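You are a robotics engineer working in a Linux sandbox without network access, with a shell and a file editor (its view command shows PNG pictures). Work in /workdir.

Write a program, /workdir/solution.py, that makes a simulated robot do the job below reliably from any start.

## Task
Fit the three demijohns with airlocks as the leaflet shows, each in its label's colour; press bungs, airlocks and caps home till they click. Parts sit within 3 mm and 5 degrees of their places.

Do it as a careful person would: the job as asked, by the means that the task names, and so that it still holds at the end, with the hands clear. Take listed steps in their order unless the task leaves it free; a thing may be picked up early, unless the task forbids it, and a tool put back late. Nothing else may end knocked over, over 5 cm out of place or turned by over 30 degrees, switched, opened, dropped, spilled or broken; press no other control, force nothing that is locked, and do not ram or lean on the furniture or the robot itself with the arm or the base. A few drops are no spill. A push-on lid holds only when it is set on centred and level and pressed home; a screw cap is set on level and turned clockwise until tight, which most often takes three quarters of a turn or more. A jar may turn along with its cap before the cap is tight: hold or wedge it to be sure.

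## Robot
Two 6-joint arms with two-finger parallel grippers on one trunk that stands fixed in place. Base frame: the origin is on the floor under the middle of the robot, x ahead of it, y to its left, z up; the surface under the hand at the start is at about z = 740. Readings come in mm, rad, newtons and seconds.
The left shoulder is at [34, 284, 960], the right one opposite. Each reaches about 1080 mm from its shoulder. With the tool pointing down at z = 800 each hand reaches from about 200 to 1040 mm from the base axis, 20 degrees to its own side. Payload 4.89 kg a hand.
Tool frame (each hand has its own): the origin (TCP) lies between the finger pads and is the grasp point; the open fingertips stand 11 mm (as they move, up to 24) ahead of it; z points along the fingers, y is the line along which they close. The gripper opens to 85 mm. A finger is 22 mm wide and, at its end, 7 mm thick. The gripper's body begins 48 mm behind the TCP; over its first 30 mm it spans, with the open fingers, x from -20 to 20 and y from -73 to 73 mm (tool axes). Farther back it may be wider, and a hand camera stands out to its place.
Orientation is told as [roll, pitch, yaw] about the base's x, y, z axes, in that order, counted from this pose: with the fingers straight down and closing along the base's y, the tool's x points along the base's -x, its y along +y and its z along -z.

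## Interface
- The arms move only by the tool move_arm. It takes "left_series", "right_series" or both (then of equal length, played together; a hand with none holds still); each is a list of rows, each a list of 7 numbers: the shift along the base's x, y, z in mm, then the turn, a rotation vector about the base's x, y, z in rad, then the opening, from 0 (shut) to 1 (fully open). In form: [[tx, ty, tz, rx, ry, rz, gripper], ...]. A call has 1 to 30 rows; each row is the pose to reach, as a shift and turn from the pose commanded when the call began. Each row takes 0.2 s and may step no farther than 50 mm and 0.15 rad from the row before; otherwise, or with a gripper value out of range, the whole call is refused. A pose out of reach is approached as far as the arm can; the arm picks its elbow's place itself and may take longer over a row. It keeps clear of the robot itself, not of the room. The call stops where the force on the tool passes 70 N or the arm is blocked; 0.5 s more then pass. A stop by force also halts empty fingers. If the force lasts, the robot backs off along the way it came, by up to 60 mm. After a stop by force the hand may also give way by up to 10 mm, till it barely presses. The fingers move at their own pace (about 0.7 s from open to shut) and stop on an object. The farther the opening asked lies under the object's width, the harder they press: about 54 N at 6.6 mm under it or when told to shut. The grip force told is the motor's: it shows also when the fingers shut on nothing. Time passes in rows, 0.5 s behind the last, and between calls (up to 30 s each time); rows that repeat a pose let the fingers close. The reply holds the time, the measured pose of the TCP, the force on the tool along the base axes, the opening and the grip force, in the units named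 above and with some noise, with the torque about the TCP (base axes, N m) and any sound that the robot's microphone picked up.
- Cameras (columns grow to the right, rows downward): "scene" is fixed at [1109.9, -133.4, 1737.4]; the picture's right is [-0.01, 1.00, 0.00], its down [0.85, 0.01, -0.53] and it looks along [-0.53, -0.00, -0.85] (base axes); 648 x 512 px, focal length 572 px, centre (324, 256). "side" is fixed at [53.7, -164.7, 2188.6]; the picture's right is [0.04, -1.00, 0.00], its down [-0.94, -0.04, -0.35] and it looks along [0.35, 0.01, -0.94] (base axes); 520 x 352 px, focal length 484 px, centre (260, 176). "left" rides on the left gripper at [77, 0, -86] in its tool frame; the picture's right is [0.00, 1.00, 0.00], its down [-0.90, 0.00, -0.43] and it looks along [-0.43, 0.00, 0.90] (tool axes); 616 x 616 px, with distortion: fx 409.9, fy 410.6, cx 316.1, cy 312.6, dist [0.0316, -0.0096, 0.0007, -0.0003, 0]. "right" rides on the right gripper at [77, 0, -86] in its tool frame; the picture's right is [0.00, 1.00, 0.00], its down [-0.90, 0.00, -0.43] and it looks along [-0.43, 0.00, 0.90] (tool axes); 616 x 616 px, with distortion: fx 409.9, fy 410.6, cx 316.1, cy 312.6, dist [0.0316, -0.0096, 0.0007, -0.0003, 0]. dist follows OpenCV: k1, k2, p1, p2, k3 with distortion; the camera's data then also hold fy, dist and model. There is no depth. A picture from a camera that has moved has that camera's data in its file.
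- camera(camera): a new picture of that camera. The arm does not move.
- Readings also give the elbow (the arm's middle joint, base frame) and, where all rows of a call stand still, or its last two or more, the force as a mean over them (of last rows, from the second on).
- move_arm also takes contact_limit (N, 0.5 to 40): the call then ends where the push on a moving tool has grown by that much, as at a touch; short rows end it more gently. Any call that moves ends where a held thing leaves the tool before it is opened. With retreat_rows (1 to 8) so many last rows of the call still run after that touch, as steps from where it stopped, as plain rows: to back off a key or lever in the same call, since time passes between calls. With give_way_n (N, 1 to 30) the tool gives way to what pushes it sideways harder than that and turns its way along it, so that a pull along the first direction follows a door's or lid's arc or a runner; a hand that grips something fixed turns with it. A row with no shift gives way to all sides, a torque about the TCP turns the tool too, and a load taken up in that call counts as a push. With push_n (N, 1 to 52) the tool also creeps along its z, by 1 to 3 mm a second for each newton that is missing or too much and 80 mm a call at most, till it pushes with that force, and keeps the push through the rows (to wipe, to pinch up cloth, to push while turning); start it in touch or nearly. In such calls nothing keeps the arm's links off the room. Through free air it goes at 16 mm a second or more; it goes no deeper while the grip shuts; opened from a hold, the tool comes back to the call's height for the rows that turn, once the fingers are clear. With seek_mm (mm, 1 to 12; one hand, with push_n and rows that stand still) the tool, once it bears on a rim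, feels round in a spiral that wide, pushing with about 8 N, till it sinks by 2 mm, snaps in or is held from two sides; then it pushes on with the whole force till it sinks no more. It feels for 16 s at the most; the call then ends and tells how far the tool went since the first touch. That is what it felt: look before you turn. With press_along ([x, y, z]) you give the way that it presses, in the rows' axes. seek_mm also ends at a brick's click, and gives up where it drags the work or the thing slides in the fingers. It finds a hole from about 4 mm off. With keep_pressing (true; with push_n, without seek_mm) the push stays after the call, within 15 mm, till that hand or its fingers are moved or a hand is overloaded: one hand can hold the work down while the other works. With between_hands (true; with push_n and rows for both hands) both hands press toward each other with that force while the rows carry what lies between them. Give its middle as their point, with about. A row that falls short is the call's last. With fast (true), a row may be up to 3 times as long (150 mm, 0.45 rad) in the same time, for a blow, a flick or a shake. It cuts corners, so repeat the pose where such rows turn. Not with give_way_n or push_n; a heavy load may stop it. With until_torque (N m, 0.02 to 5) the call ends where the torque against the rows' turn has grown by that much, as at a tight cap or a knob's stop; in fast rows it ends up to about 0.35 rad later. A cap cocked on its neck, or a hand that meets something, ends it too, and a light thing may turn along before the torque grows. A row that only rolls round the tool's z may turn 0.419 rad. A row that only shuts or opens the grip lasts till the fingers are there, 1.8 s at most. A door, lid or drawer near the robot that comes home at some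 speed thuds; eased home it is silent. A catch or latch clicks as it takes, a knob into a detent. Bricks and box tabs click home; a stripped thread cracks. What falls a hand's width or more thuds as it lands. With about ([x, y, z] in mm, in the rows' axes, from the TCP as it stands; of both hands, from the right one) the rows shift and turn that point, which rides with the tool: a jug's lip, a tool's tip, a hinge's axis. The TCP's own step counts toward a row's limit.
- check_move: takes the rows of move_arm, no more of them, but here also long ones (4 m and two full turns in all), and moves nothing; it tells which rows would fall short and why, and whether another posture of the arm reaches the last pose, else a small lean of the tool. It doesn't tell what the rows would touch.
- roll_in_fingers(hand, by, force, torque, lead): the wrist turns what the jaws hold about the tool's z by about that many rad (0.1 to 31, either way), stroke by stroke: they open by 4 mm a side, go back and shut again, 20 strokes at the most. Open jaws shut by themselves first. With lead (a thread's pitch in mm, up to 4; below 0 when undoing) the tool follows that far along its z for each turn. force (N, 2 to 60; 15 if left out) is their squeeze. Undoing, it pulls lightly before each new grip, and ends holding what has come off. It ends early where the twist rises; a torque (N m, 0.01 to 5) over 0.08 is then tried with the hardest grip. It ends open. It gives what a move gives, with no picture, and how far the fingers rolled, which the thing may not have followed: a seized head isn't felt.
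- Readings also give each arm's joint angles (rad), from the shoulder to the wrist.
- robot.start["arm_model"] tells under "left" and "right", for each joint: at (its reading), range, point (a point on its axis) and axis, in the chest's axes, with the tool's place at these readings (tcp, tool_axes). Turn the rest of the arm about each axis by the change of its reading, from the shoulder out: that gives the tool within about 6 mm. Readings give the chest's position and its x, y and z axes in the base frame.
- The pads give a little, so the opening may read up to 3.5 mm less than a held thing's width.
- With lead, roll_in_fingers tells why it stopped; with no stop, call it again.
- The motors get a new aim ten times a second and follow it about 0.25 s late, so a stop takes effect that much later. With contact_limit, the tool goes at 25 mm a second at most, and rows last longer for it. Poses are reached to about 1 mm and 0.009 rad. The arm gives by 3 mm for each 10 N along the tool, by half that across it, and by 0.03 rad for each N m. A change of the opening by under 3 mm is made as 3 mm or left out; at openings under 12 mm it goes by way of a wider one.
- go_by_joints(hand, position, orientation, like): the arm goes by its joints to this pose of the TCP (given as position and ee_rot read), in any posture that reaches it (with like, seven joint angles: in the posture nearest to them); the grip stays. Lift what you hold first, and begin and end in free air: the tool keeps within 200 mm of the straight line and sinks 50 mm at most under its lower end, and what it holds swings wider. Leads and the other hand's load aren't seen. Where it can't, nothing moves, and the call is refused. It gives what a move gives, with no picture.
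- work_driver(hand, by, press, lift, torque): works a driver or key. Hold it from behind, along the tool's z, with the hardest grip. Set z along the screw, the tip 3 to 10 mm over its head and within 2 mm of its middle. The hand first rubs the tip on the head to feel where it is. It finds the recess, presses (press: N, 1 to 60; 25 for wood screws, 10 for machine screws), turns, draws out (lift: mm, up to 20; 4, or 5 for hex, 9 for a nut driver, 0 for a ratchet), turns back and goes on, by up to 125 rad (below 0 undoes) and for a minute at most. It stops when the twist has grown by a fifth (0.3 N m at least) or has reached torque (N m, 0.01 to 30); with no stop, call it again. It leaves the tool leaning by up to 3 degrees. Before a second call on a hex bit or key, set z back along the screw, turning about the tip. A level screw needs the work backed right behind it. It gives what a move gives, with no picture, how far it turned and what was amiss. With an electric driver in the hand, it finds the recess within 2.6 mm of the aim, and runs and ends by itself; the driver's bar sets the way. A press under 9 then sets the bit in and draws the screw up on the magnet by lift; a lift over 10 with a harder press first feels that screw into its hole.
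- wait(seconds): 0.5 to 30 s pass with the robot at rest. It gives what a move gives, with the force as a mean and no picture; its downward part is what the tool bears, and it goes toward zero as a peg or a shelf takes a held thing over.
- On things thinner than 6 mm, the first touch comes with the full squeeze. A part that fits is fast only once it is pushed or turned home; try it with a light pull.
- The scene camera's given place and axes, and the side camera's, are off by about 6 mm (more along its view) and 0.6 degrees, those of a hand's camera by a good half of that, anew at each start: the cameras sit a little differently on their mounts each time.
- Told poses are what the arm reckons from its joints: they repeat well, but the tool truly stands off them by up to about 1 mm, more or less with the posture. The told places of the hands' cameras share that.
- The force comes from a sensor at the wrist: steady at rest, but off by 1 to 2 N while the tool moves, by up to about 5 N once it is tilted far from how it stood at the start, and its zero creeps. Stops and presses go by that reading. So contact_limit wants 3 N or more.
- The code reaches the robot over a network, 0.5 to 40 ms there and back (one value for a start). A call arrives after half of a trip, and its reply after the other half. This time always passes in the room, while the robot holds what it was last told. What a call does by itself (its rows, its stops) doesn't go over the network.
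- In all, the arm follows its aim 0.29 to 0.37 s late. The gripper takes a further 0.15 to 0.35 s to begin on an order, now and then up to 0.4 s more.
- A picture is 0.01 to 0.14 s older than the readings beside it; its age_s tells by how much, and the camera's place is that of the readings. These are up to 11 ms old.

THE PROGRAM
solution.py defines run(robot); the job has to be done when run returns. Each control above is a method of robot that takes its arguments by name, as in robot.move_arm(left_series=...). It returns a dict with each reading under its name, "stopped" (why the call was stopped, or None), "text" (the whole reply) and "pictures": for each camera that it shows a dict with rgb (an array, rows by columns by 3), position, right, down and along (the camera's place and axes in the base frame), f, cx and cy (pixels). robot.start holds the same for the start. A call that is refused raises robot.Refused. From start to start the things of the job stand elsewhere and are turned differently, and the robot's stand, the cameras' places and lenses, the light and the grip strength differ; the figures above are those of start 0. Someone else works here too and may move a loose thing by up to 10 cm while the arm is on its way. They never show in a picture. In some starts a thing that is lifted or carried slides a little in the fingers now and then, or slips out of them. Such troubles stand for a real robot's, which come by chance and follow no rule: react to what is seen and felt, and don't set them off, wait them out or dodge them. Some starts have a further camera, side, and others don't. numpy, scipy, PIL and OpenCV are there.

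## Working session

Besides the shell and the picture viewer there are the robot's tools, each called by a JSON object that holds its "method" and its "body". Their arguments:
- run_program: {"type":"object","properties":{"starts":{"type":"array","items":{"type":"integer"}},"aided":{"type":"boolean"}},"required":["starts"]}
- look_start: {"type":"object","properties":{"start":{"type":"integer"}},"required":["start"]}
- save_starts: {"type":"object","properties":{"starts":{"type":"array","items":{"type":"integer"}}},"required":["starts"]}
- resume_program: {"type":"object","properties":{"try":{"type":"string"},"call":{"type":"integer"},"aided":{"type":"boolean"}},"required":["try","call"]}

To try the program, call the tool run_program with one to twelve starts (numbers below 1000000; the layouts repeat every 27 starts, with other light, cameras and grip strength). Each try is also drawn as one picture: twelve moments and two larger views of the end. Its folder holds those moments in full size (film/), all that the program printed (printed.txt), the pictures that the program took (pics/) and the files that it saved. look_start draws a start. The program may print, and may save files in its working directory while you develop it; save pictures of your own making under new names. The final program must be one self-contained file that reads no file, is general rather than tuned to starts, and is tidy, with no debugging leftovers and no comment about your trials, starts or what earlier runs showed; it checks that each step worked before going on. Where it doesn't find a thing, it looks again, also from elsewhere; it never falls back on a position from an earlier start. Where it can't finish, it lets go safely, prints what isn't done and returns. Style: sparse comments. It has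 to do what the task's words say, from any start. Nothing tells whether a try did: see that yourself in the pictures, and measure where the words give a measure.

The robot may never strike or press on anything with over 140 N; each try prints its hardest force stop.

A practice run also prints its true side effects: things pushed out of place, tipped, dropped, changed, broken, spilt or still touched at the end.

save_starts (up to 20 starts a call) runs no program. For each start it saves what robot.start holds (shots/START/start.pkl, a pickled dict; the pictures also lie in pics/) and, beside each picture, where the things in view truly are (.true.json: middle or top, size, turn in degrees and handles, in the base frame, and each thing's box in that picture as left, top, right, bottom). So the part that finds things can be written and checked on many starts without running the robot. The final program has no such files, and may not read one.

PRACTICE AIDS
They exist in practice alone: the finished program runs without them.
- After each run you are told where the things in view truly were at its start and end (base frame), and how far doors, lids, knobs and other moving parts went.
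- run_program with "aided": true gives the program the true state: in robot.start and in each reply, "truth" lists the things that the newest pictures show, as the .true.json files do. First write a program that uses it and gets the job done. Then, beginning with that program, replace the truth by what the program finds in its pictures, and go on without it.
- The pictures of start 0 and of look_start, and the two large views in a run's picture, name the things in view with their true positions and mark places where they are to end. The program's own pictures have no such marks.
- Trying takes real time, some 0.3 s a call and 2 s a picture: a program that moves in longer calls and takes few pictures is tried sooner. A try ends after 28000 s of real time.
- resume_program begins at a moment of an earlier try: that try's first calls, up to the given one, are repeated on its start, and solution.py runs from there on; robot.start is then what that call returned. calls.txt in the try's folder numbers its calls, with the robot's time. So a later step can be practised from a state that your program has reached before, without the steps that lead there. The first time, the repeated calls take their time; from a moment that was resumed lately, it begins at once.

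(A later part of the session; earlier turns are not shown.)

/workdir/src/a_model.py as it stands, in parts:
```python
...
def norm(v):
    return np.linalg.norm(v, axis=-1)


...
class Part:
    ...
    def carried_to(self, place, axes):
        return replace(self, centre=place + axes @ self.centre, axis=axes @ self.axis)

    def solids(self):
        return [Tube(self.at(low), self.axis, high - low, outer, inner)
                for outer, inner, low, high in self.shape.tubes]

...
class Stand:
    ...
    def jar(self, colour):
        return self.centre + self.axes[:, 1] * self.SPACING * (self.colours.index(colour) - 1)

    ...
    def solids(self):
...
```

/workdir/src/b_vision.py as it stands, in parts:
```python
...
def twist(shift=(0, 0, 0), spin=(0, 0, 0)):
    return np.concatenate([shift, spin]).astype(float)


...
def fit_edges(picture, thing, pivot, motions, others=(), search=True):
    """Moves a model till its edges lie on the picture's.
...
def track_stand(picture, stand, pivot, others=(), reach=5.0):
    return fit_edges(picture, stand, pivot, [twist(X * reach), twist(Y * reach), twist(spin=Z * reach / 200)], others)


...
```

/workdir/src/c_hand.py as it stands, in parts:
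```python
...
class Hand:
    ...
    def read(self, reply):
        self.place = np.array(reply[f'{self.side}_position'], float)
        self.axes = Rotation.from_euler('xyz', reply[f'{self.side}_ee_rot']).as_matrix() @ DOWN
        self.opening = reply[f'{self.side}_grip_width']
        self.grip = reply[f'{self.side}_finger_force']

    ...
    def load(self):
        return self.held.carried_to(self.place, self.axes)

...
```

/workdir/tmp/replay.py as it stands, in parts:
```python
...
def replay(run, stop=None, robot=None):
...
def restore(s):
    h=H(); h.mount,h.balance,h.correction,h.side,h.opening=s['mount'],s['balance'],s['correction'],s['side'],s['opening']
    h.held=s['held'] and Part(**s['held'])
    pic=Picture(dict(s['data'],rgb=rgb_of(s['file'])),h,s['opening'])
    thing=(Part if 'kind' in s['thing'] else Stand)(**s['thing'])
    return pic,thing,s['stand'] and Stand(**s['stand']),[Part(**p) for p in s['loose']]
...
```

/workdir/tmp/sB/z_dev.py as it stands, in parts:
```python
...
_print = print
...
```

```bash
cd /workdir && cat src/c_hand.py; cat src/z_dev.py; cat tmp/m2.py; cat tmp/m1.py; cat tmp/replay.py
```

```text
# ---------------------------------------------------------------- one arm with its gripper and camera

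class Hand:
    def __init__(self, robot, side):
        start = robot.start
        self.robot, self.side = robot, side
        self.arm = Kinematics(start['arm_model'][side], np.array(start['chest position']))
        self.read(start)
        data = start['pictures'][side]
        eye, axes = told_pose(data)
        self.mount = ((eye - self.place) @ self.axes, self.axes.T @ axes)
        self.balance = white_balance(data['rgb'])
        self.correction = np.zeros(6)
        self.first_picture = Picture(data, self, self.opening)
        self.parked = self.posture    # where the arm stands while the other one works
        self.asked = min(self.opening, WIDEST)
        self.held = None    # a part, in the tool frame
        self.clicked = False

    def read(self, reply):
        self.place = np.array(reply[f'{self.side}_position'], float)
        self.axes = Rotation.from_euler('xyz', reply[f'{self.side}_ee_rot']).as_matrix() @ DOWN
        self.opening = reply[f'{self.side}_grip_width']
        self.grip = reply[f'{self.side}_finger_force']

    @property
    def posture(self):
        return self.arm.inverse(self.place, self.axes)[0]

    @property
    def load(self):
        return self.held.carried_to(self.place, self.axes)

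    def grips(self):
        return self.grip > 4

    def picture(self):
        return Picture(self.robot.camera(camera=self.side)['pictures'][self.side], self, self.opening)

    def play(self, poses, **options):
        """Goes through (place, axes) poses; tells whether a touch ended the move."""
        while poses:
            rows = [np.concatenate([place - self.place, turn_between(self.axes, axes), [self.asked / WIDEST]])
                    for place, axes in poses[:30]]
            rows = list(itertools.takewhile(lambda row: norm(row[3:6]) < 2.2, rows))
            try:
                reply = self.robot.move_arm(**{f'{self.side}_series': np.array(rows).tolist()}, **options)
            except self.robot.Refused as refusal:
                raise Setback(f'a move was refused: {refusal}') from None
            self.read(reply)
            self.clicked |= bool(re.search(r'heard:.*(snap|click)', reply['text']))
            if self.held and not self.grips():
                raise Setback(f'the {self.held} is not in the fingers')
            stopped = reply['stopped'] or ''
            if 'as was asked' in stopped:
                return True
            if 'left the tool' in stopped and not self.held:    # the fingertips have come off what they pressed
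                poses = poses[np.argmin([norm(place - self.place) for place, _ in poses]):]
                continue
            if stopped:
                raise Setback(stopped.split(';')[0])
            if 'push_n' not in options and norm(self.place - poses[len(rows) - 1][0]) > 8:
                raise Setback(f'the {self.side} hand fell short')
            poses = poses[len(rows):]
        return False

    def straight(self, places, axes=None, step=30.0):
        """Poses along straight lines through the places; the tool turns on the first."""
        axes = self.axes if axes is None else axes
        poses, spin = [], turn_between(axes, self.axes)
        for start, end in zip([self.place, *places], places):
            count = int(max(norm(end - start) / step, norm(spin) / 0.1)) + 1
            poses += [(end + left * (start - end), turn(left * spin) @ axes) for left in np.arange(count)[::-1] / count]
            spin = 0 * spin
        return poses

    def glide(self, places, axes=None, step=30.0):
        poses = self.straight(places, axes, step)
        self.play(poses + poses[-1:])

    def creep(self, places, axes=None, step=30.0, limit=7.0):
        """Moves slowly and stops at a touch; tells whether there was one."""
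        return self.play(self.straight(places, axes, step), contact_limit=limit)

    def settle(self, place, axes):
        for _ in range(2):
            if norm((place - self.place)[:2]) < 0.6 and norm(turn_between(self.axes, axes)) < 0.02:
                break
            self.glide([place], axes, step=4.0)

    def open_to(self, width):
        self.asked = float(np.clip(width, 0, WIDEST))
        self.play([(self.place, self.axes)])

    def push_down(self, forces, **options):
        """Pushes with one force after the other till there is a click, and eases off."""
        with suppress(Setback):    # however a push ends, the click and the height tell how it went
            for force in itertools.takewhile(lambda _: not self.clicked, forces):
                self.play([(self.place, self.axes)] * 5, push_n=force, press_along=[0, 0, -1], **options)
            self.play([(self.place, self.axes)] * 5, push_n=4, press_along=[0, 0, -1])


# ---------------------------------------------------------------- DEV
import pickle, time, traceback
np.set_printoptions(precision=1, suppress=True, linewidth=200)
DROPS = 0
class Spy:
    def __init__(s, robot):
        s.robot, s.start, s.Refused = robot, robot.start, robot.Refused
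        s.calls = s.pics = 0; s.truth = {}; s.clock = 0; s.last = robot.start; s.log = open('log.txt', 'w'); s.T = robot.start.get('truth'); s.t0 = time.time(); s.inside = 0
        s.tape('start', {}, robot.start)
    def say(s, *a):
        print(f'[{s.calls} p{s.pics} {s.clock:.0f}s]', *a, file=s.log, flush=True)
    def sabotage(s, kw):
        if not DROPS or not JOB.busy.held or len(kw) > 1: return False
        if not hasattr(s, 'rng'):
            s.rng = np.random.default_rng(int(abs(s.start['left_position'][0] * 1000 + s.start['right_position'][1] * 10)) + DROPS)
            s.plan = {int(i): int(s.rng.integers(0, 4)) for i in s.rng.choice(15, 4, replace=False)}
        n = len(JOB.scene.stand.fitted); (key, rows), = kw.items()
        if n not in s.plan or len(rows) < 3 or np.abs(np.array(rows)[-1, :3]).max() < 20: return False
        s.plan[n] -= 1 + (JOB.last_way.places[-1][2] > 850 and len(rows) > 6 and norm(JOB.last_way.places[0] - JOB.busy.place) > 60) * 9
        if s.plan[n] >= 0: return False
        del s.plan[n]
        i = int(s.rng.integers(0, len(rows) - 1)); w = (JOB.busy.held.width + 14) / 85
        tail = (rows[i:i + 5] + rows[-1:] * 5)[:5]
        kw[key] = (rows[:i] + [r[:6] + [w] for r in tail + tail[-1:] * 2])[:30]
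        s.say('DROP', JOB.busy.held, 'row', i, 'of', len(rows), 'at', JOB.busy.place + rows[min(i + 2, len(rows) - 1)][:3])
        return True
    def move_arm(s, **kw):
        s.sabotage(kw)
        t = time.time(); r = s.robot.move_arm(**kw); s.inside += time.time() - t; s.calls += 1; s.clock = r['clock']; s.last = r
        s.tape('move', kw, r)
        extra = [l for l in r['text'].split('\n') if not l.startswith(('left', 'right', 'chest', 'clock', 'truth', 'stops so far', 'hardest press'))]
        if extra: s.say('   .', ' | '.join(extra)[:230])
        return r
    def camera(s, **kw):
        t = time.time(); r = s.robot.camera(**kw); s.inside += time.time() - t; s.calls += 1; s.pics += 1; s.T = r.get('truth')
        s.tape('camera', kw, r)
        return r
    def tape(s, what, kw, r):
        r = dict(r); r['pictures'] = {k: {a: b for a, b in v.items() if a != 'rgb'} for k, v in r.get('pictures', {}).items()}
        with open('tape.pkl', 'ab') as f: pickle.dump((what, kw, r), f)
SPY = JOB = None
def true_of(part):
    if not SPY.T: return None
    c = [t for t in SPY.T if t['name'].endswith(part.kind) and (part.kind == 'float' or t['name'].startswith(part.colour))]
    return min(c, key=lambda t: norm(t['centre'] - part.centre)) if c else None
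def vs(part):
    t = true_of(part)
    return '' if t is None else f"err {part.centre - t['centre']} tilt {np.degrees(angle_between(part.axis, Z)):.0f}/{t['tilt']}"
def vs_stand(st):
    t = [t for t in SPY.T or [] if 'stand' in t['name']]
    return f"{st.centre[:2]} {np.degrees(st.yaw):.1f}" + (f" err {(st.centre - t[0]['centre'])[:2]} {np.degrees(st.yaw) - t[0]['yaw'] - 90:.1f}" if t else '')
def keep(tag, picture, thing):
    h = picture.hand
    state = dict(tag=tag, data={k: v for k, v in picture.data.items() if k != 'rgb'}, side=h.side, opening=picture.opening, mount=h.mount, balance=h.balance, correction=h.correction,
                 thing=dict(vars(thing)), held=h.held and dict(vars(h.held)), stand=JOB.scene.stand and dict(vars(JOB.scene.stand)), loose=[dict(vars(p)) for p in JOB.scene.loose], truth=SPY.T, pic=SPY.pics)
    with open('states.pkl', 'ab') as f: pickle.dump(state, f)
def note(tag, *a):
    say = SPY.say
    if tag in ('stand', 'found', 'mouth'):
        keep(tag, a[0], a[1].thing)
        if a[1].count > 20: say(tag, a[0].hand.side, f'{a[1].support:.2f}/{a[1].count}', vs_stand(a[1].thing))
    elif tag == 'hold':
        p, f = a; keep(tag, p, f.thing); h = f.thing.seen_from(p.tool_place, p.tool_axes); o = p.hand.held
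        say(tag, f'{f.support:.2f}/{f.count}', 'moved', h.centre - o.centre, f'{np.degrees(np.cross(o.axis, h.axis)[1]):.1f}deg', vs(f.thing), 'w', p.hand.opening, p.hand.grip)
    elif tag == 'at grasp':
        p, f, share = a; keep(tag, p, f.thing); say(tag, f'{f.support:.2f}/{f.count}', share and round(share, 2), f.thing.centre, vs(f.thing))
    elif tag in ('grasp', 'seat', 'lay'):
        w = a[0]; g = JOB.scene.clearance(w.hand, w.places[-1][None], w.axes, w.opening, ignore=a[1] if len(a) > 1 else None, tips=tag != 'seat')[0]
        say(tag, w.hand.side, w.places[-1], 'hover', w.places[0] - w.places[-1], 'z', w.axes[:, 2] * 10, 'x', w.axes[:, 0] * 10, f'gap {g:.0f}', 'held', w.held.centre, w.then, vs(a[1]) if len(a) > 1 else '')
    elif tag == 'relief':
        p, part, r = a; t = true_of(part)
        if r is not None:
            keep(tag, p, part)
            if r > 0.03 or part.upset or t and t['tilt'] > 20: say(tag, part, f'{r:.3f}', f'dist {norm(p.eye - part.centre):.0f}', vs(part))
    elif tag == 'straight':
        p, f, bare, seat = a; keep(tag, p, f.thing); t = true_of(seat); ts = [t for t in SPY.T or [] if 'stand' in t['name']]
        say(tag, seat, f'{f.support:.2f}/{f.count}', 'off', f.thing.centre - seat.centre, f'bare {bare.support:.2f}/{bare.count}', vs_stand(bare.thing), vs(f.thing))
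    elif tag == 'calibrated':
        say(tag, a[0].side, a[0].correction[:3], np.degrees(a[0].correction[3:]) * 10, a[1:])
    elif tag == 'aimed':
        say(tag, 'off', (a[0].place - a[1]))
    elif tag in ('descended', 'pushed', 'touched', 'pressed'):
        h = a[0]; say(tag, *[round(float(v), 1) for v in a[1:]], 'click' * h.clicked, 'F', SPY.last[h.side + '_ft_force'], 'w', h.opening, h.grip)
    elif tag == 'step':
        if a == (STEPS[0], JOB.scene.stand.colours[0]):
            r = JOB.scene.room; say('room far', r.far, 'right', r.right, 'leaflet', r.leaflet_front, 'missing', dict(JOB.missing()))
            for p in JOB.scene.loose: say('    ', p, p.centre, round(p.score, 2), 'UPSET' * p.upset)
            im = np.dstack([r.fields[..., i] < 0 for i in range(3)]).astype('u1') * 200 + r.bare[..., None].astype('u1') * 55
            cv2.imwrite('room.png', cv2.resize(im, None, fx=2, fy=2, interpolation=0))
        say('=====', *a, f'real {time.time() - SPY.t0:.0f} in robot {SPY.inside:.0f}')
    else:
        say(tag, *a)
_print = print
def print(*a, **kw):
    if 'file' not in kw and SPY: SPY.say('!!!', *a)
    _print(*a, **kw)
def run(robot):
    global SPY, JOB
    SPY = Spy(robot)
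    JOB = Job(SPY)
    try:
        JOB.work()
        JOB.finish()
    except Exception:
        print(traceback.format_exc(limit=-3)[-900:])
    print(f'calls {SPY.calls} pics {SPY.pics} clock {SPY.clock:.0f} real {time.time() - SPY.t0:.0f} in robot {SPY.inside:.0f}')
exec(open('/workdir/tmp/replay.py').read())
S=[]
for d in sorted(glob.glob('/workdir/runs/02[0-4]_*')):
    run=f"{int(d.split('/')[-1][:3])}:{d.split('start')[1]}"
    if not os.path.exists(d+'/states.pkl'): continue
    for s in states(run):
        if s['tag']=='mouth':
            c=s['stand']['centre']; true=np.array([round((c[0]-20)/50)*50+20,round((c[1]-10)/50)*50+10,740.])
            if norm(true-c)<8: S.append((run,s,true))
pickle.dump(S,open('/workdir/tmp/mouthset.pkl','wb'))
for kind in STEPS:
    R=[(run,s,t) for run,s,t in S if s['held']['kind']==kind]
    jar=lambda d,col:Stand(**d).jar(col)
    def err(s,t,key): col=s['thing']['focus']; st=Stand(**s[key]); return norm((st.jar(col)-replace(st,centre=t,yaw=0).jar(col))[:2])
    e=np.array([err(s,t,'thing') for _,s,t in R]); p=np.array([err(s,t,'stand') for _,s,t in R])
    _print(kind,len(R),'fit',np.percentile(e,[50,90,99,100]).round(1),'prior',np.percentile(p,[50,90,99,100]).round(1),[f"{r[0]},{r[1]['pic']}:{x:.1f}" for r,x in zip(R,e) if x>2.4][:14])
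# m1.py RUN:START,pic ... : the mouth fit in recorded pictures (green: fit, second tile: at the tracked stand)
exec(open('/workdir/tmp/replay.py').read())
L=[]
for arg in sys.argv[1:]:
    run,*pics=arg.split(',')
    for s in states(run):
        if s['tag']=='mouth' and str(s['pic']) in pics:
            pic,t,st,lo=restore(s); load=pic.hand.held.carried_to(pic.tool_place,pic.tool_axes)
            for m in (t,replace(st,focus=t.focus)):
                sc=2; im=cv2.resize(pic.data['rgb'],None,fx=sc,fy=sc)[...,::-1].copy()
                P,_=m.edges(pic.eye); P=P[pic.shows(P,pic.gripper+load.solids()+m.solids())]
                for u,v in (pic.project(P)+.5)*sc: cv2.circle(im,(int(u),int(v)),1,(0,255,0),-1)
                L.append(cv2.resize(crop(pic,im,t.jar(t.focus)+Z*215,130,sc),(480,480)))
cv2.imwrite('/workdir/tmp/a.jpg',np.vstack([np.hstack(L[i:i+4]) for i in range(0,len(L),4)]))
"""exec this, then: job = replay(run, stop=N). Runs src against a tape."""
import pickle, json, glob, os, sys
for f in sorted(glob.glob('/workdir/src/*.py')):
    exec(compile(open(f).read(), f, 'exec'))
exec(open('/workdir/tmp/lib.py').read().split('\n',3)[3])
class End(BaseException): pass
def load_all(f):
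    out=[]
    with open(f,'rb') as h:
        while True:
            try: out.append(pickle.load(h))
            except EOFError: return out
def rundir(run):
    if ":" in str(run): return "/workdir/runs/%03d_start%s"%(int(run.split(":")[0]),run.split(":")[1])
    return glob.glob(f'/workdir/runs/{int(run):03d}_*')[0]
def rgb_of(f): return cv2.imread(f)[...,::-1].copy()
def pic_files(run): return [f for f in sorted(glob.glob(rundir(run)+'/pics/*.png'),key=lambda f:int(os.path.basename(f).split('_')[0])) if not os.path.basename(f).startswith('000')]
class Tape:
    class Refused(Exception): pass
    def __init__(s, run, stop=None, strict=False):
        d=rundir(run); s.files=pic_files(run); s.stop=stop; s.strict=strict
        s.T=load_all(d+'/tape.pkl'); s.start=s.T[0][2]; s.i=0; s.p=0
        for k,v in s.start['pictures'].items(): v['rgb']=rgb_of(f'{d}/pics/000_{k}.png')
    def step(s, what, kw):
        if s.i==s.stop or s.i+1>=len(s.T): raise End('end')
        s.i+=1; w,k,r=s.T[s.i]
        if w!=what or set(k)!=set(kw): raise End(f'diverged at {s.i}: {w} {list(k)} vs {what} {list(kw)}')
        return r
    def move_arm(s, **kw): return s.step('move',kw)
    def camera(s, **kw):
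        r=dict(s.step('camera',kw)); r['pictures']={k:dict(v,rgb=rgb_of(s.files[s.p])) for k,v in r['pictures'].items()}; s.p+=1
        return r
def replay(run, stop=None, robot=None):
    global SPY, JOB
    os.makedirs('/workdir/tmp/rp',exist_ok=True); os.chdir('/workdir/tmp/rp')
    for f in glob.glob('*.pkl'): os.remove(f)
    SPY=Spy(robot or Tape(run,stop)); JOB=Job(SPY)
    try: JOB.work()
    except End as e: _print(e); JOB.tb=sys.exc_info()[2]
    os.chdir('/workdir')
    return JOB
def frames(job):
    tb=job.tb; out={}
    while tb: out[tb.tb_frame.f_code.co_name]=tb.tb_frame.f_locals; tb=tb.tb_next
    return out
def room_image(r):
    im = np.dstack([r.fields[..., i] < 0 for i in range(3)]).astype('u1') * 200 + r.bare[..., None].astype('u1') * 55
    return cv2.resize(im[::-1,::-1], None, fx=2, fy=2, interpolation=0)
class H: pass
def states(run):
    files=pic_files(run); d=rundir(run); out=[]
    for s in load_all(d+'/states.pkl'):
        s=dict(s); s['file']=files[s['pic']-1] if s['pic'] else f"{d}/pics/000_{s['side']}.png"; out.append(s)
    return out
def restore(s):
    h=H(); h.mount,h.balance,h.correction,h.side,h.opening=s['mount'],s['balance'],s['correction'],s['side'],s['opening']
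    h.held=s['held'] and Part(**s['held'])
    pic=Picture(dict(s['data'],rgb=rgb_of(s['file'])),h,s['opening'])
    thing=(Part if 'kind' in s['thing'] else Stand)(**s['thing'])
    return pic,thing,s['stand'] and Stand(**s['stand']),[Part(**p) for p in s['loose']]
def crop(pic,im,point,half,sc):
    u,v=((pic.project(point)+.5)*sc).astype(int); h=half*sc
    return cv2.copyMakeBorder(im,h,h,h,h,0)[v:v+2*h,u:u+2*h]
```

```bash
cd /workdir && export OMP_NUM_THREADS=1 && python tmp/m2.py
```

```text
collar 184 fit [0.9 1.4 2.2 2.4] prior [0.9 1.3 1.8 2.2] []
bung 139 fit [0.9 1.6 2.2 2.7] prior [0.8 1.4 2.4 2.8] ['21:14,48:2.7']
airlock 159 fit [1.8 3.3 4.3 5.2] prior [ 1.8  6.4  9.2 11.8] ['20:10,59:2.9', '20:10,63:2.9', '20:12,79:3.3', '20:12,86:2.7', '20:12,90:3.7', '20:12,91:3.6', '20:5,78:2.5', '20:7,69:2.4', '21:13,63:4.3', '21:13,64:4.0', '21:23,78:2.7', '21:23,79:2.6', '21:23,91:3.1', '21:23,92:3.1']
float 120 fit [0.8 1.5 2.6 3.3] prior [0.8 1.3 2.5 3. ] ['21:14,86:3.3', '23:100,140:2.6', '24:100,94:2.6']
cap 107 fit [0.8 2.6 5.1 6. ] prior [0.7 1.3 2.1 2.1] ['21:22,117:4.2', '21:22,118:4.9', '23:102,85:4.1', '23:103,140:2.9', '23:103,141:3.3', '23:103,145:3.1', '23:103,146:3.4', '24:103,98:4.5', '24:103,99:5.1', '24:115,82:4.1', '24:115,83:6.0']
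```

```bash
cd /workdir && cat src/d_scene.py
```

```text
# ---------------------------------------------------------------- what stands where

class Room:
    """A map of the table: where it is bare, and what stands on it besides the things of the job.

    Walls rise at its far and right edges. The leaflet leans back, wooden things are low, and
    whatever else is not seen to be bare counts as tall.
    """
    STEP = 5.0
    ELBOW_ROOM = 540.0    # no wall is nearer to the robot's side than this

    def __init__(self):
        self.cells = table_grid(np.arange(250, 1450, self.STEP), np.arange(-1100, 850, self.STEP))
        self.bare = np.zeros(self.cells.shape[:2], bool)
        self.vacant = self.bare.copy()    # bare, or hidden by a thing of the job
        self.votes = np.zeros(self.bare.shape + (3,), np.float32)
        self.leaflet = []    # the part of the table that it hides, as a flat solid

    def take_in(self, picture, stand, parts, screens):
        clear = picture.clear_of(screens)
        covered = picture.silhouette([s for part in parts for s in part.solids()], 8)
        votes = [mask & ~covered for mask in (clear, picture.masks['wood'], picture.masks['white'])]
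        layers = np.dstack([picture.table, *votes]) & clear[..., None]
        pixels, near = picture.project(self.cells), norm(self.cells - picture.eye) < 780
        seen = sample(layers.astype(np.float32), pixels) * near[..., None]
        self.bare |= seen[..., 0] > 0.5
        if stand:
            self.bare |= stand.hull().distance(self.cells) < 20
        self.vacant |= self.bare | near & (sample((covered & clear).astype(np.float32), pixels) > 0.5)
        self.votes += seen[..., 1:]
        self.outline()

    def outline(self):
        rows, columns = (np.flatnonzero(counts >= share * counts.max())
                         for counts, share in ((self.bare.sum(1), 0.2), (self.bare.sum(0), 0.4)))
        self.far = self.cells[rows[-1], 0, 0] - 10
        self.right = min(self.cells[0, columns[0], 1] + 5, -self.ELBOW_ROOM)
        on_table = np.zeros_like(self.bare)
        on_table[rows[0]:rows[-1], columns[0]:columns[-1]] = True
        taken = on_table & ~morph(self.vacant, cv2.MORPH_CLOSE, 2)
        wood, white = (self.votes[..., i] > 0.45 * self.votes[..., 0] for i in (1, 2))
        wood, white = wood & on_table & ~self.bare, white & taken
        wood = morph(morph(wood, cv2.MORPH_CLOSE, 2), cv2.MORPH_OPEN, 2)
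        labels, count = ndimage.label(morph(morph(white, cv2.MORPH_CLOSE, 5), cv2.MORPH_OPEN, 4))
        leaflet = np.maximum.accumulate(labels == 1 + np.argmax(np.bincount(labels.ravel(), minlength=2)[1:]))
        self.leaflet_front = self.cells[leaflet, 0].min(initial=self.far)
        if count:
            middle, size, angle = cv2.minAreaRect(self.cells[leaflet, :2].astype(np.float32))
            self.leaflet = [Box(np.append(middle, TABLE), turn(Z * np.radians(angle)), np.append(size, 0) / 2 + 2)]
        tall = morph(taken & ~wood & ~leaflet, cv2.MORPH_OPEN, 4)
        self.fields = np.dstack([cv2.distanceTransform((~mask).astype(np.uint8), cv2.DIST_L2, 5).clip(0, 1e3) - 0.5
                                 for mask in (wood, leaflet, tall, taken | wood | ~on_table)]) * self.STEP

    def lookup(self, points):
        index = np.clip(np.rint((points[..., :2] - self.cells[0, 0, :2]) / self.STEP).astype(int),
                        0, np.array(self.bare.shape) - 1)
        return self.fields[index[..., 0], index[..., 1]]

    def gap(self, points):
        x, y, height = points[..., 0], points[..., 1], points[..., 2] - TABLE
        over_leaflet = np.maximum((height - 10 - 1.3 * (x - self.leaflet_front)) / 1.64, height - 250)
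        things = np.maximum(self.lookup(points)[..., :3], np.stack([height - 32, over_leaflet, height - 170], -1))
        things = np.maximum(things.min(-1), self.cells[0, 0, 0] - x)
        return np.minimum(things, np.minimum(self.far - x, y - self.right))


class Way(NamedTuple):
    """A straight-sided approach, from a safe hover down to a goal."""
    hand: Hand
    axes: np.ndarray
    places: list
    opening: float
    held: Part
    then: str = ''    # what a grasp is good for: to 'fit' the part, or to 'stand', 'lay' or 'upend' it on the table


def turned_onto(source, target, steps=24):
    """Tool axes that point a direction of the tool frame along the target, all round it."""
    def frame(axis, side):
        side = unit(side - axis * (side @ axis))
        return np.stack([axis, side, np.cross(axis, side)], 1)
    level = np.cross(Z, target) if abs(target[2]) < 0.9 else Y
    spins = turn(np.outer(np.arange(steps) * 2 * np.pi / steps, target))
    return spins @ frame(target, level) @ frame(source, Y if abs(source[1]) < 0.9 else X).T


def leaning(angle):
    """The axis of a part in the tool frame; at 0 its top points to the wrist."""
    return np.array([-np.sin(angle), 0.0, -np.cos(angle)])


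def pad_reach(width, direction, opening):
    """How far the pads stand out from the TCP in a direction of the tool frame, as they close on that width."""
    tip = fingertip(width)
    return (11 * abs(direction[0]) + (opening / 2 + 7) * abs(direction[1])
            + max(tip * direction[2], (tip - 38) * direction[2]))


def bites(shape, centres, axis):
    """How far within the pads' outline each mm of a part's widest stretch lies, for centres in the tool frame."""
    wide = np.concatenate([np.arange(low + 0.5, high) for outer, _, low, high in shape.tubes
                           if outer > shape.radius - 1])
    x, _, z = centres.T[..., None] + np.outer(axis, wide - shape.length / 2)[:, None]
    return np.minimum(11 - abs(x), 18 - abs(z - fingertip(2 * shape.radius) + 18))


def best_hold(part, axis, opening, floors):
    """The part between the pads, in the tool frame, or None.

    floors are (direction, distance): the pads may not reach farther that way from its middle.
    """
    shape = part.shape
    tip = fingertip(2 * shape.radius)
    centres = table_grid(np.arange(-20.0, 21), tip + np.arange(-24, 30, 0.5)).reshape(-1, 3)[:, [0, 2, 1]] * [1, 0, 1]
    for direction, distance in floors:
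        centres = centres[pad_reach(2 * shape.radius, direction, opening) - centres @ direction <= distance]
    if not len(centres):
        return None
    depths = bites(shape, centres, axis)
    off_centre = 0.04 * abs(centres[:, 0]) + 0.03 * abs(centres[:, 2] - tip + 10)
    best = np.argmax(np.clip(depths / 7, 0, 1).sum(1) - off_centre)
    return replace(part, centre=centres[best], axis=axis) if depths[best].max() > 3.4 else None


def side_holds(part, floor, opening, steps):
    """(tool axes, part in the tool frame) of grasps across a part.

    floor gives, for the part's axis in the tool frame, the limit to the pads where it is set down.
    """
    known = {}
    for lean in np.arange(steps) * 2 * np.pi / steps:
        axis = leaning(lean)
        for axes in turned_onto(axis, part.axis, steps):
            key = (lean, *np.round(axes[2], 2))
            if axes[2, 2] < STEEP and key not in known:
                known[key] = best_hold(part, axis, opening, [(-axes[2], part.centre[2] - TABLE - 1.5), floor(axis)])
            if known.get(key):
                yield axes, known[key]


def end_holds(part, opening, steps):
    """(tool axes, part in the tool frame) of grasps by the ends, for a part that has rolled against something."""
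    tip = fingertip(part.shape.length)
    for axis, offset in itertools.product((Y, -Y), (0, -6, 6)):
        for axes in turned_onto(axis, part.axis, steps):
            down = -axes[2]
            if axes[2, 2] < STEEP:
                spare = part.centre[2] - TABLE - 1.5 + offset * down[0] - pad_reach(part.shape.length, down, opening)
                depth = min(tip + spare / down[2], 12)
                if depth > 3.4:
                    yield axes, replace(part, centre=np.array([offset, 0, tip - depth]), axis=axis)


def skew(held):
    """How far a part is turned in the fingers from the way it is best fitted."""
    return angle_between(held.axis, leaning(np.radians(75) if held.kind == 'airlock' else 0))


def fit_for_seat(held):
    """Whether a part lies in the fingers so that it can be fitted."""
    shape = held.shape
    reach = pad_reach(held.width, -held.axis, 0) + held.centre @ held.axis + shape.length / 2
    return reach < shape.depth + 4 and skew(held) < 0.6


class Scene:
    """Keeps track of all things, and finds collision-free ways among them."""
    WIDE, CLOSE = 18.0, 3.0    # least clearance when travelling and when creeping
    WARY = 100.0               # the stand is loose, so travel keeps this much farther from its sides

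    def __init__(self, hands):
        self.hands = hands
        self.room = Room()
        self.stand = None
        self.loose = []
        self.strays = set()  # names of parts that have fallen or were not as expected
        self.shunned = []    # ways that have ended in a setback

    def wanted(self):
        fitted = self.stand.fitted if self.stand else ()
        kinds = {c: [k for k in STEPS if k != 'float' and (c, k) not in fitted] for c in COLOURS}
        return {**kinds, 'white': ['float']}

    def take_in(self, picture, load=None):
        screens = (self.stand.solids() if self.stand else []) + (load.solids() if load else [])
        wanted = self.wanted()
        self.loose = [part for part in self.loose if part.kind in wanted[part.colour]]
        leaflet = self.room.leaflet if self.strays else []
        found = picture.parts[:] = find_parts(picture, screens + leaflet, wanted, self.loose, self.strays)
        kept = []
        for old in self.loose:
            rivals = [new for new in found if new.overlaps(old) or old.overlaps(new)]
            others = [s for part in self.loose + found if norm(part.centre - old.centre) > 30 for s in part.solids()]
            share = colour_share(picture, old, screens + others)
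            if share is not None and share < 0.15 or any(new.score > old.score - 0.08 for new in rivals):
                continue
            kept.append(old)
            found = [new for new in found if new not in rivals]
        self.loose = kept + found
        if picture.eye[2] > TABLE + 200 and picture.table.mean() > 0.05:
            self.room.take_in(picture, self.stand, found, screens)

    def gap(self, points, ignore=None, wary=False):
        """Distance of points from everything but the table top and the robot."""
        result = self.room.gap(points)
        if self.stand:
            distance = self.stand.hull(self.WARY * wary).distance(points)
            near = distance < 70
            if near.any() and not wary:
                distance[near] = np.min([s.distance(points[near]) for s in self.stand.solids()], axis=0)
            result = np.minimum(result, distance)
        low = points[..., 2] < TABLE + 110
        if low.any():
            cloud, distance = points[low], result[low]
            bounds = Box((cloud.max(0) + cloud.min(0)) / 2, np.eye(3), np.ptp(cloud, axis=0) / 2)
            for part in self.loose:
                if part is not ignore and bounds.distance(part.centre) < 110:
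                    for solid in part.solids()[:3]:
                        distance = np.minimum(distance, solid.distance(cloud))
            result[low] = distance
        return result

    def clearance(self, hand, places, axes, opening, held=None, ignore=None, wary=False, tips=True):
        """The least gap round the arm and what it holds, for each pose; below 0 out of reach."""
        axes = np.broadcast_to(axes, (len(places), 3, 3))
        posture, ok = hand.arm.inverse(places, axes)
        result = np.full(len(places), -1e3)
        if not ok.any():
            return result
        places, axes, balls, radii = hand.arm.forward(posture[ok])
        fingertips, body = gripper_points(round(opening), 22.0 if wary else 10.0)
        cloud = [body] + [fingertips] * tips + [s.corners()[::2] for s in (held.solids() if held else [])]
        points = np.concatenate([balls, places[:, None] + np.concatenate(cloud) @ np.swapaxes(axes, 1, 2)], 1)
        over_table = points[..., 2] - TABLE
        if not wary:
            over_table[:, len(radii) + len(body):] = np.inf
        gaps = np.minimum(self.gap(points, ignore, wary), over_table)
        gaps[:, :len(radii)] -= radii
        result[ok] = np.minimum(gaps.min(1), self.apart(hand, posture[ok]) - self.WIDE)
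        return result

    def other(self, hand):
        return self.hands[1 - self.hands.index(hand)]

    def apart(self, hand, postures):
        """The gap to the other arm where that is parked, for each posture."""
        def balls(arm, posture):
            place, frame, centres, radii = arm.forward(posture)
            gripper = (place - 55 * frame[..., 2])[..., None, :]
            return np.concatenate([centres[..., ::2, :], gripper], -2), np.append(radii[::2] + 10, 110)
        ours, radii = balls(hand.arm, postures)
        theirs, _ = balls(self.other(hand).arm, self.other(hand).parked)
        return (norm(ours[:, :, None] - theirs) - radii[:, None] - radii).min((1, 2))

    def route(self, hand, place, axes, opening):
        """Poses that take the hand to a pose through free air."""
        def between(a, b, step, spin):
            for count in itertools.count(max(1, int(abs(b - a).max() / spin))):
                places, frames = hand.arm.forward(np.linspace(a, b, count + 1))[:2]
                if (norm(np.diff(places, axis=0)).max() < step
                        and norm(turn_between(frames[:-1], frames[1:])).max() < spin):
                    return places[1:], frames[1:]

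        def clearance(places, frames):
            return self.clearance(hand, places, frames, opening, hand.held, wary=True)

        start, goal = hand.posture, hand.arm.inverse(place, axes)[0]
        places, frames = hand.arm.forward(np.linspace(start, goal, 3))[:2]
        vias = [(p + Z * rise - back * unit((p - hand.arm.base) * [1, 1, 0]), f) for p, f in zip(places, frames)
                for rise in (0, 60, 130, 220) for back in (0, 110, 240) if rise or back]
        places, frames = (np.array(column) for column in zip(*vias))
        free = clearance(places, frames) > self.WIDE
        nodes = np.vstack([start, goal, hand.arm.inverse(places[free], frames[free])[0]])
        spots = hand.arm.forward(nodes)[0]
        costs = 4 + norm(spots[:, None] - spots) / 45 + abs(nodes[:, None] - nodes).max(-1) / 0.24
        at_start = clearance(hand.place[None], hand.axes[None])[0]
        checked = set()
        while True:
            length, before = dijkstra(costs, indices=0, return_predecessors=True)
            if not np.isfinite(length[1]):
                raise Setback(f'no free way for the {hand.side} hand')
            chain = [1]
            while chain[0]:
                chain.insert(0, before[chain[0]])
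            for a, b in zip(chain, chain[1:]):
                least = self.WIDE - 3 if a else np.clip(at_start - 2, 0, self.WIDE - 3)
                if (a, b) not in checked and clearance(*between(nodes[a], nodes[b], 25, 0.13)).min() < least:
                    costs[a, b] = np.inf
                    break
                checked.add((a, b))
            else:
                poses = []
                for a, b in zip(chain, chain[1:]):
                    poses += zip(*between(nodes[a], nodes[b], 44, 0.13))
                    poses += poses[-1:]
                return poses

    def side_exits(self, hand, place):
        """Directions along the row, for a place behind the stand from which the arm may not reach up."""
        depth, row = self.stand.axes.T[:2]
        if place[2] > TABLE + 110 or (place - self.stand.centre) @ depth < Stand.BOARD[0]:
            return []
        row = row * np.sign((hand.arm.base - place) @ row)
        return [unit(row + 0.5 * Z), unit(row + 0.15 * Z), unit(row + 0.3 * Z - 0.25 * depth)]

    def way_down(self, hand, place, axes, opening, held, rise, run, ignore=None, tips=True):
        """A way to a place: it ends with a drop by rise, after a straight run of about that length or more."""
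        knee = place + Z * rise
        drop = np.linspace(place, knee, 4)
        if self.clearance(hand, drop, axes, opening, ignore=ignore, tips=tips).min() < self.CLOSE:
            return None
        back = -axes[:, 2]
        for direction in [back] + [unit(back + Z), Z] * bool(back[2] < 0.99) + self.side_exits(hand, place):
            lengths = np.arange(10.0, 480 - 140 * direction[2], 10)
            places = knee + np.outer(lengths, direction)
            safe = np.flatnonzero(self.clearance(hand, places, axes, opening, held, wary=True) > self.WIDE)
            if len(safe):
                end = safe[np.argmin(abs(lengths[safe] - run))]
                if self.clearance(hand, places[:end + 1], axes, opening, held, ignore).min() > self.CLOSE:
                    return Way(hand, axes, [places[end], knee, place], opening, held)
        return None

    def ranked(self, hand, places, frames, opening, ignore=None, tips=True, least=CLOSE):
        """The cost of each pose that is free, with its index."""
        gaps = np.concatenate([self.clearance(hand, places[i:i + 100], frames[i:i + 100], opening,
                                              ignore=ignore, tips=tips) for i in range(0, len(places), 100)])
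        postures = hand.arm.inverse(places, frames)[0]
        costs = (0.2 * np.maximum(18 - gaps, 0) ** 2 + 20 * np.maximum(0.6 - postures[:, 2], 0)
                 + 6 * abs(postures[:, 4]) + 2 * norm(postures - hand.posture)
                 + 3 * (norm(turn_between(hand.axes, frames)) > 0.1))
        failures = np.zeros(len(places))
        for way in self.shunned:
            near = (way.hand is hand) * (norm(places - way.places[-1]) < 40)
            failures += near * (norm(turn_between(way.axes, frames)) < 0.4)
            costs += 6 * near
        costs += 24 * failures
        return sorted((costs[i], i) for i in np.flatnonzero((gaps > least) & (failures < 2)))

    def way_to_seat(self, hand, held, seat, opening, carrying=True):
        frames = turned_onto(held.axis, Z)
        places = seat.centre - frames @ held.centre
        row = self.stand.axes[:, 1]
        options = [(cost - 4 * frames[i, :, 1] @ row, i)
                   for cost, i in self.ranked(hand, places, frames, opening, tips=False)]
        for _, i in sorted(options)[:12]:
            way = self.way_down(hand, places[i], frames[i], opening, held if carrying else None,
                                seat.shape.poised, 50, tips=False)
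            if way:
                return way._replace(held=held)
        return None

    def way_to_press(self, seat, first):
        """With the fingertips on top of a part, or with their lower corners if the tool must lean."""
        for lean, hand in itertools.product(np.radians([0, 15, -15, 30, -30]), (first, self.other(first))):
            axis = leaning(lean)
            touch = np.array([11 * np.sign(lean), 0, fingertip(PRESSING)])
            centre = touch - axis * (seat.shape.rim - seat.shape.length / 2)
            way = self.way_to_seat(hand, replace(seat, centre=centre, axis=axis), seat, PRESSING, carrying=False)
            if way:
                return way
        return None

    def open_spots(self, hands, origin, ignore):
        """Free places on the table that all these hands reach, best first."""
        spots = self.room.cells[::5, ::5].reshape(-1, 3)
        space = np.minimum(self.gap(spots + Z * 10, ignore), self.room.lookup(spots)[:, 3])
        away = np.array([norm((spots - hand.arm.base)[:, :2]) for hand in hands])
        merit = (np.minimum(space, 95) + 0.4 * np.minimum(self.stand.hull().distance(spots), 160)
                 - 0.03 * norm(spots - origin) - 0.1 * abs(away - 580).max(0))
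        usable = (space > 55) & (away.min(0) > 400) & (away.max(0) < 850) & (spots[:, 1] > self.room.right + 230)
        while usable.any():
            spot = spots[usable][np.argmax(merit[usable])]
            usable &= norm(spots - spot) > 70
            yield spot

    def way_to_table(self, hand, held, rest, fitter, origin, ignore=None):
        """A way to 'stand', 'lay' or 'upend' a part where the fitting hand can take it."""
        opening = held.width + 12
        for spot in itertools.islice(self.open_spots({hand, fitter}, origin, ignore), 8):
            outward = bearing(spot - fitter.arm.base)
            level = [heading(outward + a) for a in np.radians([0, 45, -45, 90, -90])]
            goals = {'stand': [Z], 'lay': level, 'upend': [-Z]}[rest]
            frames = np.concatenate([turned_onto(held.axis, axis) for axis in goals])
            frames = frames[(frames[:, 2, 2] < -0.45) & (abs(frames[:, 2, 1]) < 0.3)]
            if not len(frames):
                return None
            places = replace(held, axis=goals[0]).resting_at(spot).centre - frames @ held.centre
            options = [(cost + 40 * abs(frames[i, 2, 1]), i)
                       for cost, i in self.ranked(hand, places, frames, opening, ignore)]
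            for _, i in sorted(options)[:4]:
                way = self.way_down(hand, places[i], frames[i], opening, held, 30, 50, ignore)
                if way:
                    return way
        return None

    def fitter(self, seat):
        """The hand that reaches a seat best."""
        return min(self.hands, key=lambda hand: norm((seat.centre - hand.arm.base)[:2]))

    def grasps(self, part, floor, thorough):
        """Free grasps as (hand, place, axes, opening, held), cheapest first; by the part's ends if floor is None."""
        options = []
        steps, plays, least = (72, (9,), self.CLOSE) if thorough else (24, (14, 9), 7)
        for play in plays:
            opening = (2 * part.shape.radius if floor else part.shape.length) + play
            holds = list(side_holds(part, floor, opening, steps) if floor else end_holds(part, opening, steps))
            if holds:
                frames, helds = (np.array(column) for column in zip(*holds))
                places = np.array([part.centre - axes @ held.centre for axes, held in holds])
                extra = 30 * np.arccos(np.minimum(-frames[:, 2, 2], 1)) + 30 * abs(frames[:, 2, 1]) + 14 - play
                extra += [60 * min(skew(held), 0.6) * (part.kind == 'airlock')
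                          + 8 * max(6 - bites(part.shape, held.centre[None], held.axis).max(), 0) for held in helds]
                options += [(cost + extra[i], (hand, places[i], frames[i], opening, helds[i])) for hand in self.hands
                            for cost, i in self.ranked(hand, places, frames, opening, part, least=least)]
        return [grasp for _, grasp in sorted(options, key=lambda option: option[0])]

    def first_grasp(self, part, floor, onward, thorough):
        """The best way to take a part such that onward(hand, held) finds a way to go on with it."""
        goes_on, tried = {}, Counter()
        for hand, place, axes, opening, held in self.grasps(part, floor, thorough):
            key = (hand, *np.round(held.axis, 2))
            if key not in goes_on:
                goes_on[key] = onward(hand, held)
            if goes_on[key] and tried[key] < 8:
                tried[key] += 1
                way = self.way_down(hand, place, axes, opening, held, 35, 70, part)
                if way or sum(tried.values()) > 60:
                    return way
        return None

    def stays_free(self, part):
        """Whether a part can still be taken with ease once all stacks have their full height."""
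        later = copy(self)
        later.stand = self.stand.with_parts(itertools.product(COLOURS, STEPS))
        later.loose = [part]
        floor = part.shape.depth - part.shape.length / 2
        return bool(later.first_grasp(part, lambda axis: (-axis, floor), lambda hand, held: True, False))

    def way_to_grasp(self, part, seat, to_fit=True):
        """A grasp from which the part can be fitted, else one from which it can be put in a better place."""
        shape = part.shape

        def to_seat(hand, held):
            return fit_for_seat(held) and self.way_to_seat(hand, held, seat, held.width + 10)

        def to_table(rest):
            return lambda hand, held: self.way_to_table(hand, held, rest, self.fitter(seat), part.centre, part)

        in_the_open = self.gap(part.centre[None], part)[0] > 55
        aims = []
        if to_fit and not part.upset:
            aims += [('fit', lambda axis: (-axis, shape.depth - shape.length / 2))]
        if part.kind != 'airlock' and part.axis[2] > -0.7:    # what stands on its head is laid flat first
            aims += [('stand', lambda axis: (-axis, shape.length / 2 - 1.5))]
        if part.kind == 'airlock' or part.upset:
            aims += [('lay', lambda axis: (unit(Z - axis * axis[2]), shape.radius - 1.5))]
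        if part.lying:
            aims += [('lay', None)]
        if part.axis[2] < -0.3 and not in_the_open:
            aims += [('upend', lambda axis: (axis, shape.length / 2 - 1.5))]
        tries = list(itertools.product((False, True), aims))
        if in_the_open:
            tries.sort(key=lambda entry: aims.index(entry[1]))
        for thorough, (then, floor) in tries:
            way = self.first_grasp(part, floor, to_seat if then == 'fit' else to_table(then), thorough)
            if way:
                return way._replace(then=then)
        return None

    def way_to_nudge(self, part):
        """A way for the shut fingers to the side of a part, and on along the table to push it into more room."""
        corners = np.concatenate([tube.corners() for tube in part.solids()]) - part.centre
        frames = np.concatenate([turned_onto(leaning(lean), Z) for lean in np.radians([0, 20, -20, 40, -40])])
        lowest = np.array([pad_reach(0, -axes[2], 0) for axes in frames])
        heights = [4] + [14] * bool(np.ptp(corners[:, 2]) > 20)
        sweeps = [np.outer(np.arange(0, 61, 10), heading(self.stand.yaw + a)) for a in np.arange(24) * np.pi / 12]
        options = [(self.gap(part.centre + sweep, part), sweep) for sweep in sweeps]
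        options = sorted((o for o in options if o[0].min() > o[0][0] - 8), key=lambda o: -min(o[0][-1], 80))
        for (_, sweep), hand, height in itertools.product(options, self.hands, heights):
            course = unit(sweep[-1])
            places = part.centre + ((corners @ course).min() - 18) * course - fingertip(0) * frames[:, :, 2]
            places[:, 2] = TABLE + height + lowest
            for _, i in self.ranked(hand, places, frames, 0)[:40]:
                path = places[i] + np.vstack([sweep, sweep[-1] - np.outer([30, 60], frames[i, :, 2])])
                if self.clearance(hand, path, frames[i], 0, ignore=part).min() > self.CLOSE:
                    way = self.way_down(hand, places[i], frames[i], 0, None, 35, 70)
                    if way:
                        return way._replace(places=way.places + [places[i] + sweep[-1]])
        return None
```

```bash
cd /workdir && export OMP_NUM_THREADS=1 && cat > tmp/m3.py <<'EOF'
exec(open('/workdir/tmp/replay.py').read())
def note(*a): pass
S=pickle.load(open('/workdir/tmp/mouthset.pkl','rb'))
out=[]
for run,s,true in S:
    kind=s['held']['kind']
    if kind not in sys.argv[1:]: continue
    pic,t,st,lo=restore(s); load=pic.hand.held.carried_to(pic.tool_place,pic.tool_axes)
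    col=t.focus; T=replace(st,centre=true,yaw=0).jar(col)
    f=replace(st,focus=col)
    mot=lambda r:[twist(X*r),twist(Y*r)]+[twist(Z*2.5)]*(kind=='airlock')
    wide=fit_edges(pic,f,f.centre,mot(5),load.solids())
    local=fit_edges(pic,f,f.centre,mot(5),load.solids(),search=False)
    narrow=fit_edges(pic,f,f.centre,mot(1.5),load.solids())
    whole=track_stand(pic,st,st.centre,load.solids())
    wl=fit_edges(pic,replace(whole.thing,focus=col),f.centre,mot(5),load.solids(),search=False)
    e=lambda m:(m.jar(col)-T)[:2]
    out.append(dict(run=run,pic=s['pic'],kind=kind,prior=e(st),**{k:(e(v.thing),v.support,v.count) for k,v in dict(wide=wide,local=local,narrow=narrow,whole=whole,wl=wl).items()}))
pickle.dump(out,open('/workdir/tmp/m3_%s.pkl'%sys.argv[1],'wb'))
for kind in sys.argv[1:]:
    R=[r for r in out if r['kind']==kind]
    _print(kind,len(R),'prior',np.percentile([norm(r['prior']) for r in R],[50,90,99,100]))
    for k in ('wide','local','narrow','whole','wl'):
        _print('  ',k,np.percentile([norm(r[k][0]) for r in R],[50,90,99,100]),'support',(100*np.percentile([r[k][1] for r in R],[0,2,10,50])).round(),'count',np.percentile([r[k][2] for r in R],[0,10,50]))
EOF
(python tmp/m3.py cap float & python tmp/m3.py bung collar airlock; wait)
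```

```text
cap 107 prior [0.69 1.34 2.14 2.15]
   wide [0.83 2.56 5.05 6.05] support [55. 58. 61. 68.] count [172.  215.6 237. ]
   local [0.73 1.52 2.16 2.31] support [43. 54. 59. 67.] count [ 91.  189.6 237. ]
   narrow [0.8  1.85 2.31 2.89] support [53. 56. 61. 67.] count [120.  196.2 237. ]
   whole [0.82 1.49 2.03 2.4 ] support [54. 59. 63. 69.] count [203.  418.8 551. ]
   wl [0.8  1.64 2.21 2.31] support [45. 54. 60. 67.] count [109.  195.4 237. ]
float 120 prior [0.8  1.35 2.54 3.01]
   wide [0.77 1.53 2.64 3.35] support [42. 64. 66. 71.] count [229.  270.9 276. ]
   local [0.75 1.45 2.57 2.64] support [39. 64. 66. 71.] count [224.  270.9 276. ]
   narrow [0.76 1.35 2.58 2.64] support [47. 64. 66. 71.] count [226.  270.9 276. ]
   whole [0.75 1.41 2.59 2.71] support [54. 60. 66. 72.] count [295.  505.7 598. ]
   wl [0.75 1.44 2.57 2.64] support [40. 64. 66. 71.] count [226.  270.9 276. ]
bung 139 prior [0.79 1.42 2.41 2.78]
   wide [0.94 1.6  2.16 2.72] support [49. 50. 64. 80.] count [88. 90. 91.]
   local [0.93 1.61 2.13 2.43] support [41. 49. 63. 80.] count [87. 90. 91.]
   narrow [0.97 1.57 2.41 2.63] support [46. 49. 63. 80.] count [87. 89. 91.]
   whole [0.81 1.43 2.28 2.45] support [48. 53. 69. 78.] count [118.  177.8 221. ]
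   wl [0.94 1.6  2.18 2.43] support [46. 50. 64. 80.] count [88.  89.8 91. ]
collar 184 prior [0.87 1.3  1.79 2.17]
   wide [0.89 1.36 2.18 2.36] support [45. 46. 58. 69.] count [116. 118. 127.]
   local [0.88 1.36 2.17 2.34] support [45. 46. 56. 68.] count [116.  118.  126.5]
   narrow [0.88 1.36 2.18 2.35] support [45. 46. 57. 69.] count [116. 118. 127.]
   whole [0.89 1.3  2.09 2.21] support [52. 54. 62. 75.] count [121. 185. 223.]
   wl [0.88 1.36 2.18 2.3 ] support [45. 46. 55. 69.] count [116. 118. 127.]
airlock 159 prior [ 1.85  6.41  9.2  11.8 ]
   wide [1.82 3.34 4.27 5.19] support [46. 52. 61. 74.] count [ 84.  90. 175.]
   local [1.92 3.49 7.79 9.89] support [ 9. 19. 40. 68.] count [ 83.  90. 175.]
   narrow [ 2.    3.37  8.34 12.63] support [39. 47. 59. 72.] count [ 84.  90. 175.]
   whole [ 3.5   8.9  16.08 16.48] support [17. 22. 24. 51.] count [ 84.   91.8 177. ]
   wl [ 2.2   4.18 15.56 16.6 ] support [20. 25. 50. 68.] count [ 82.  90. 175.]
```

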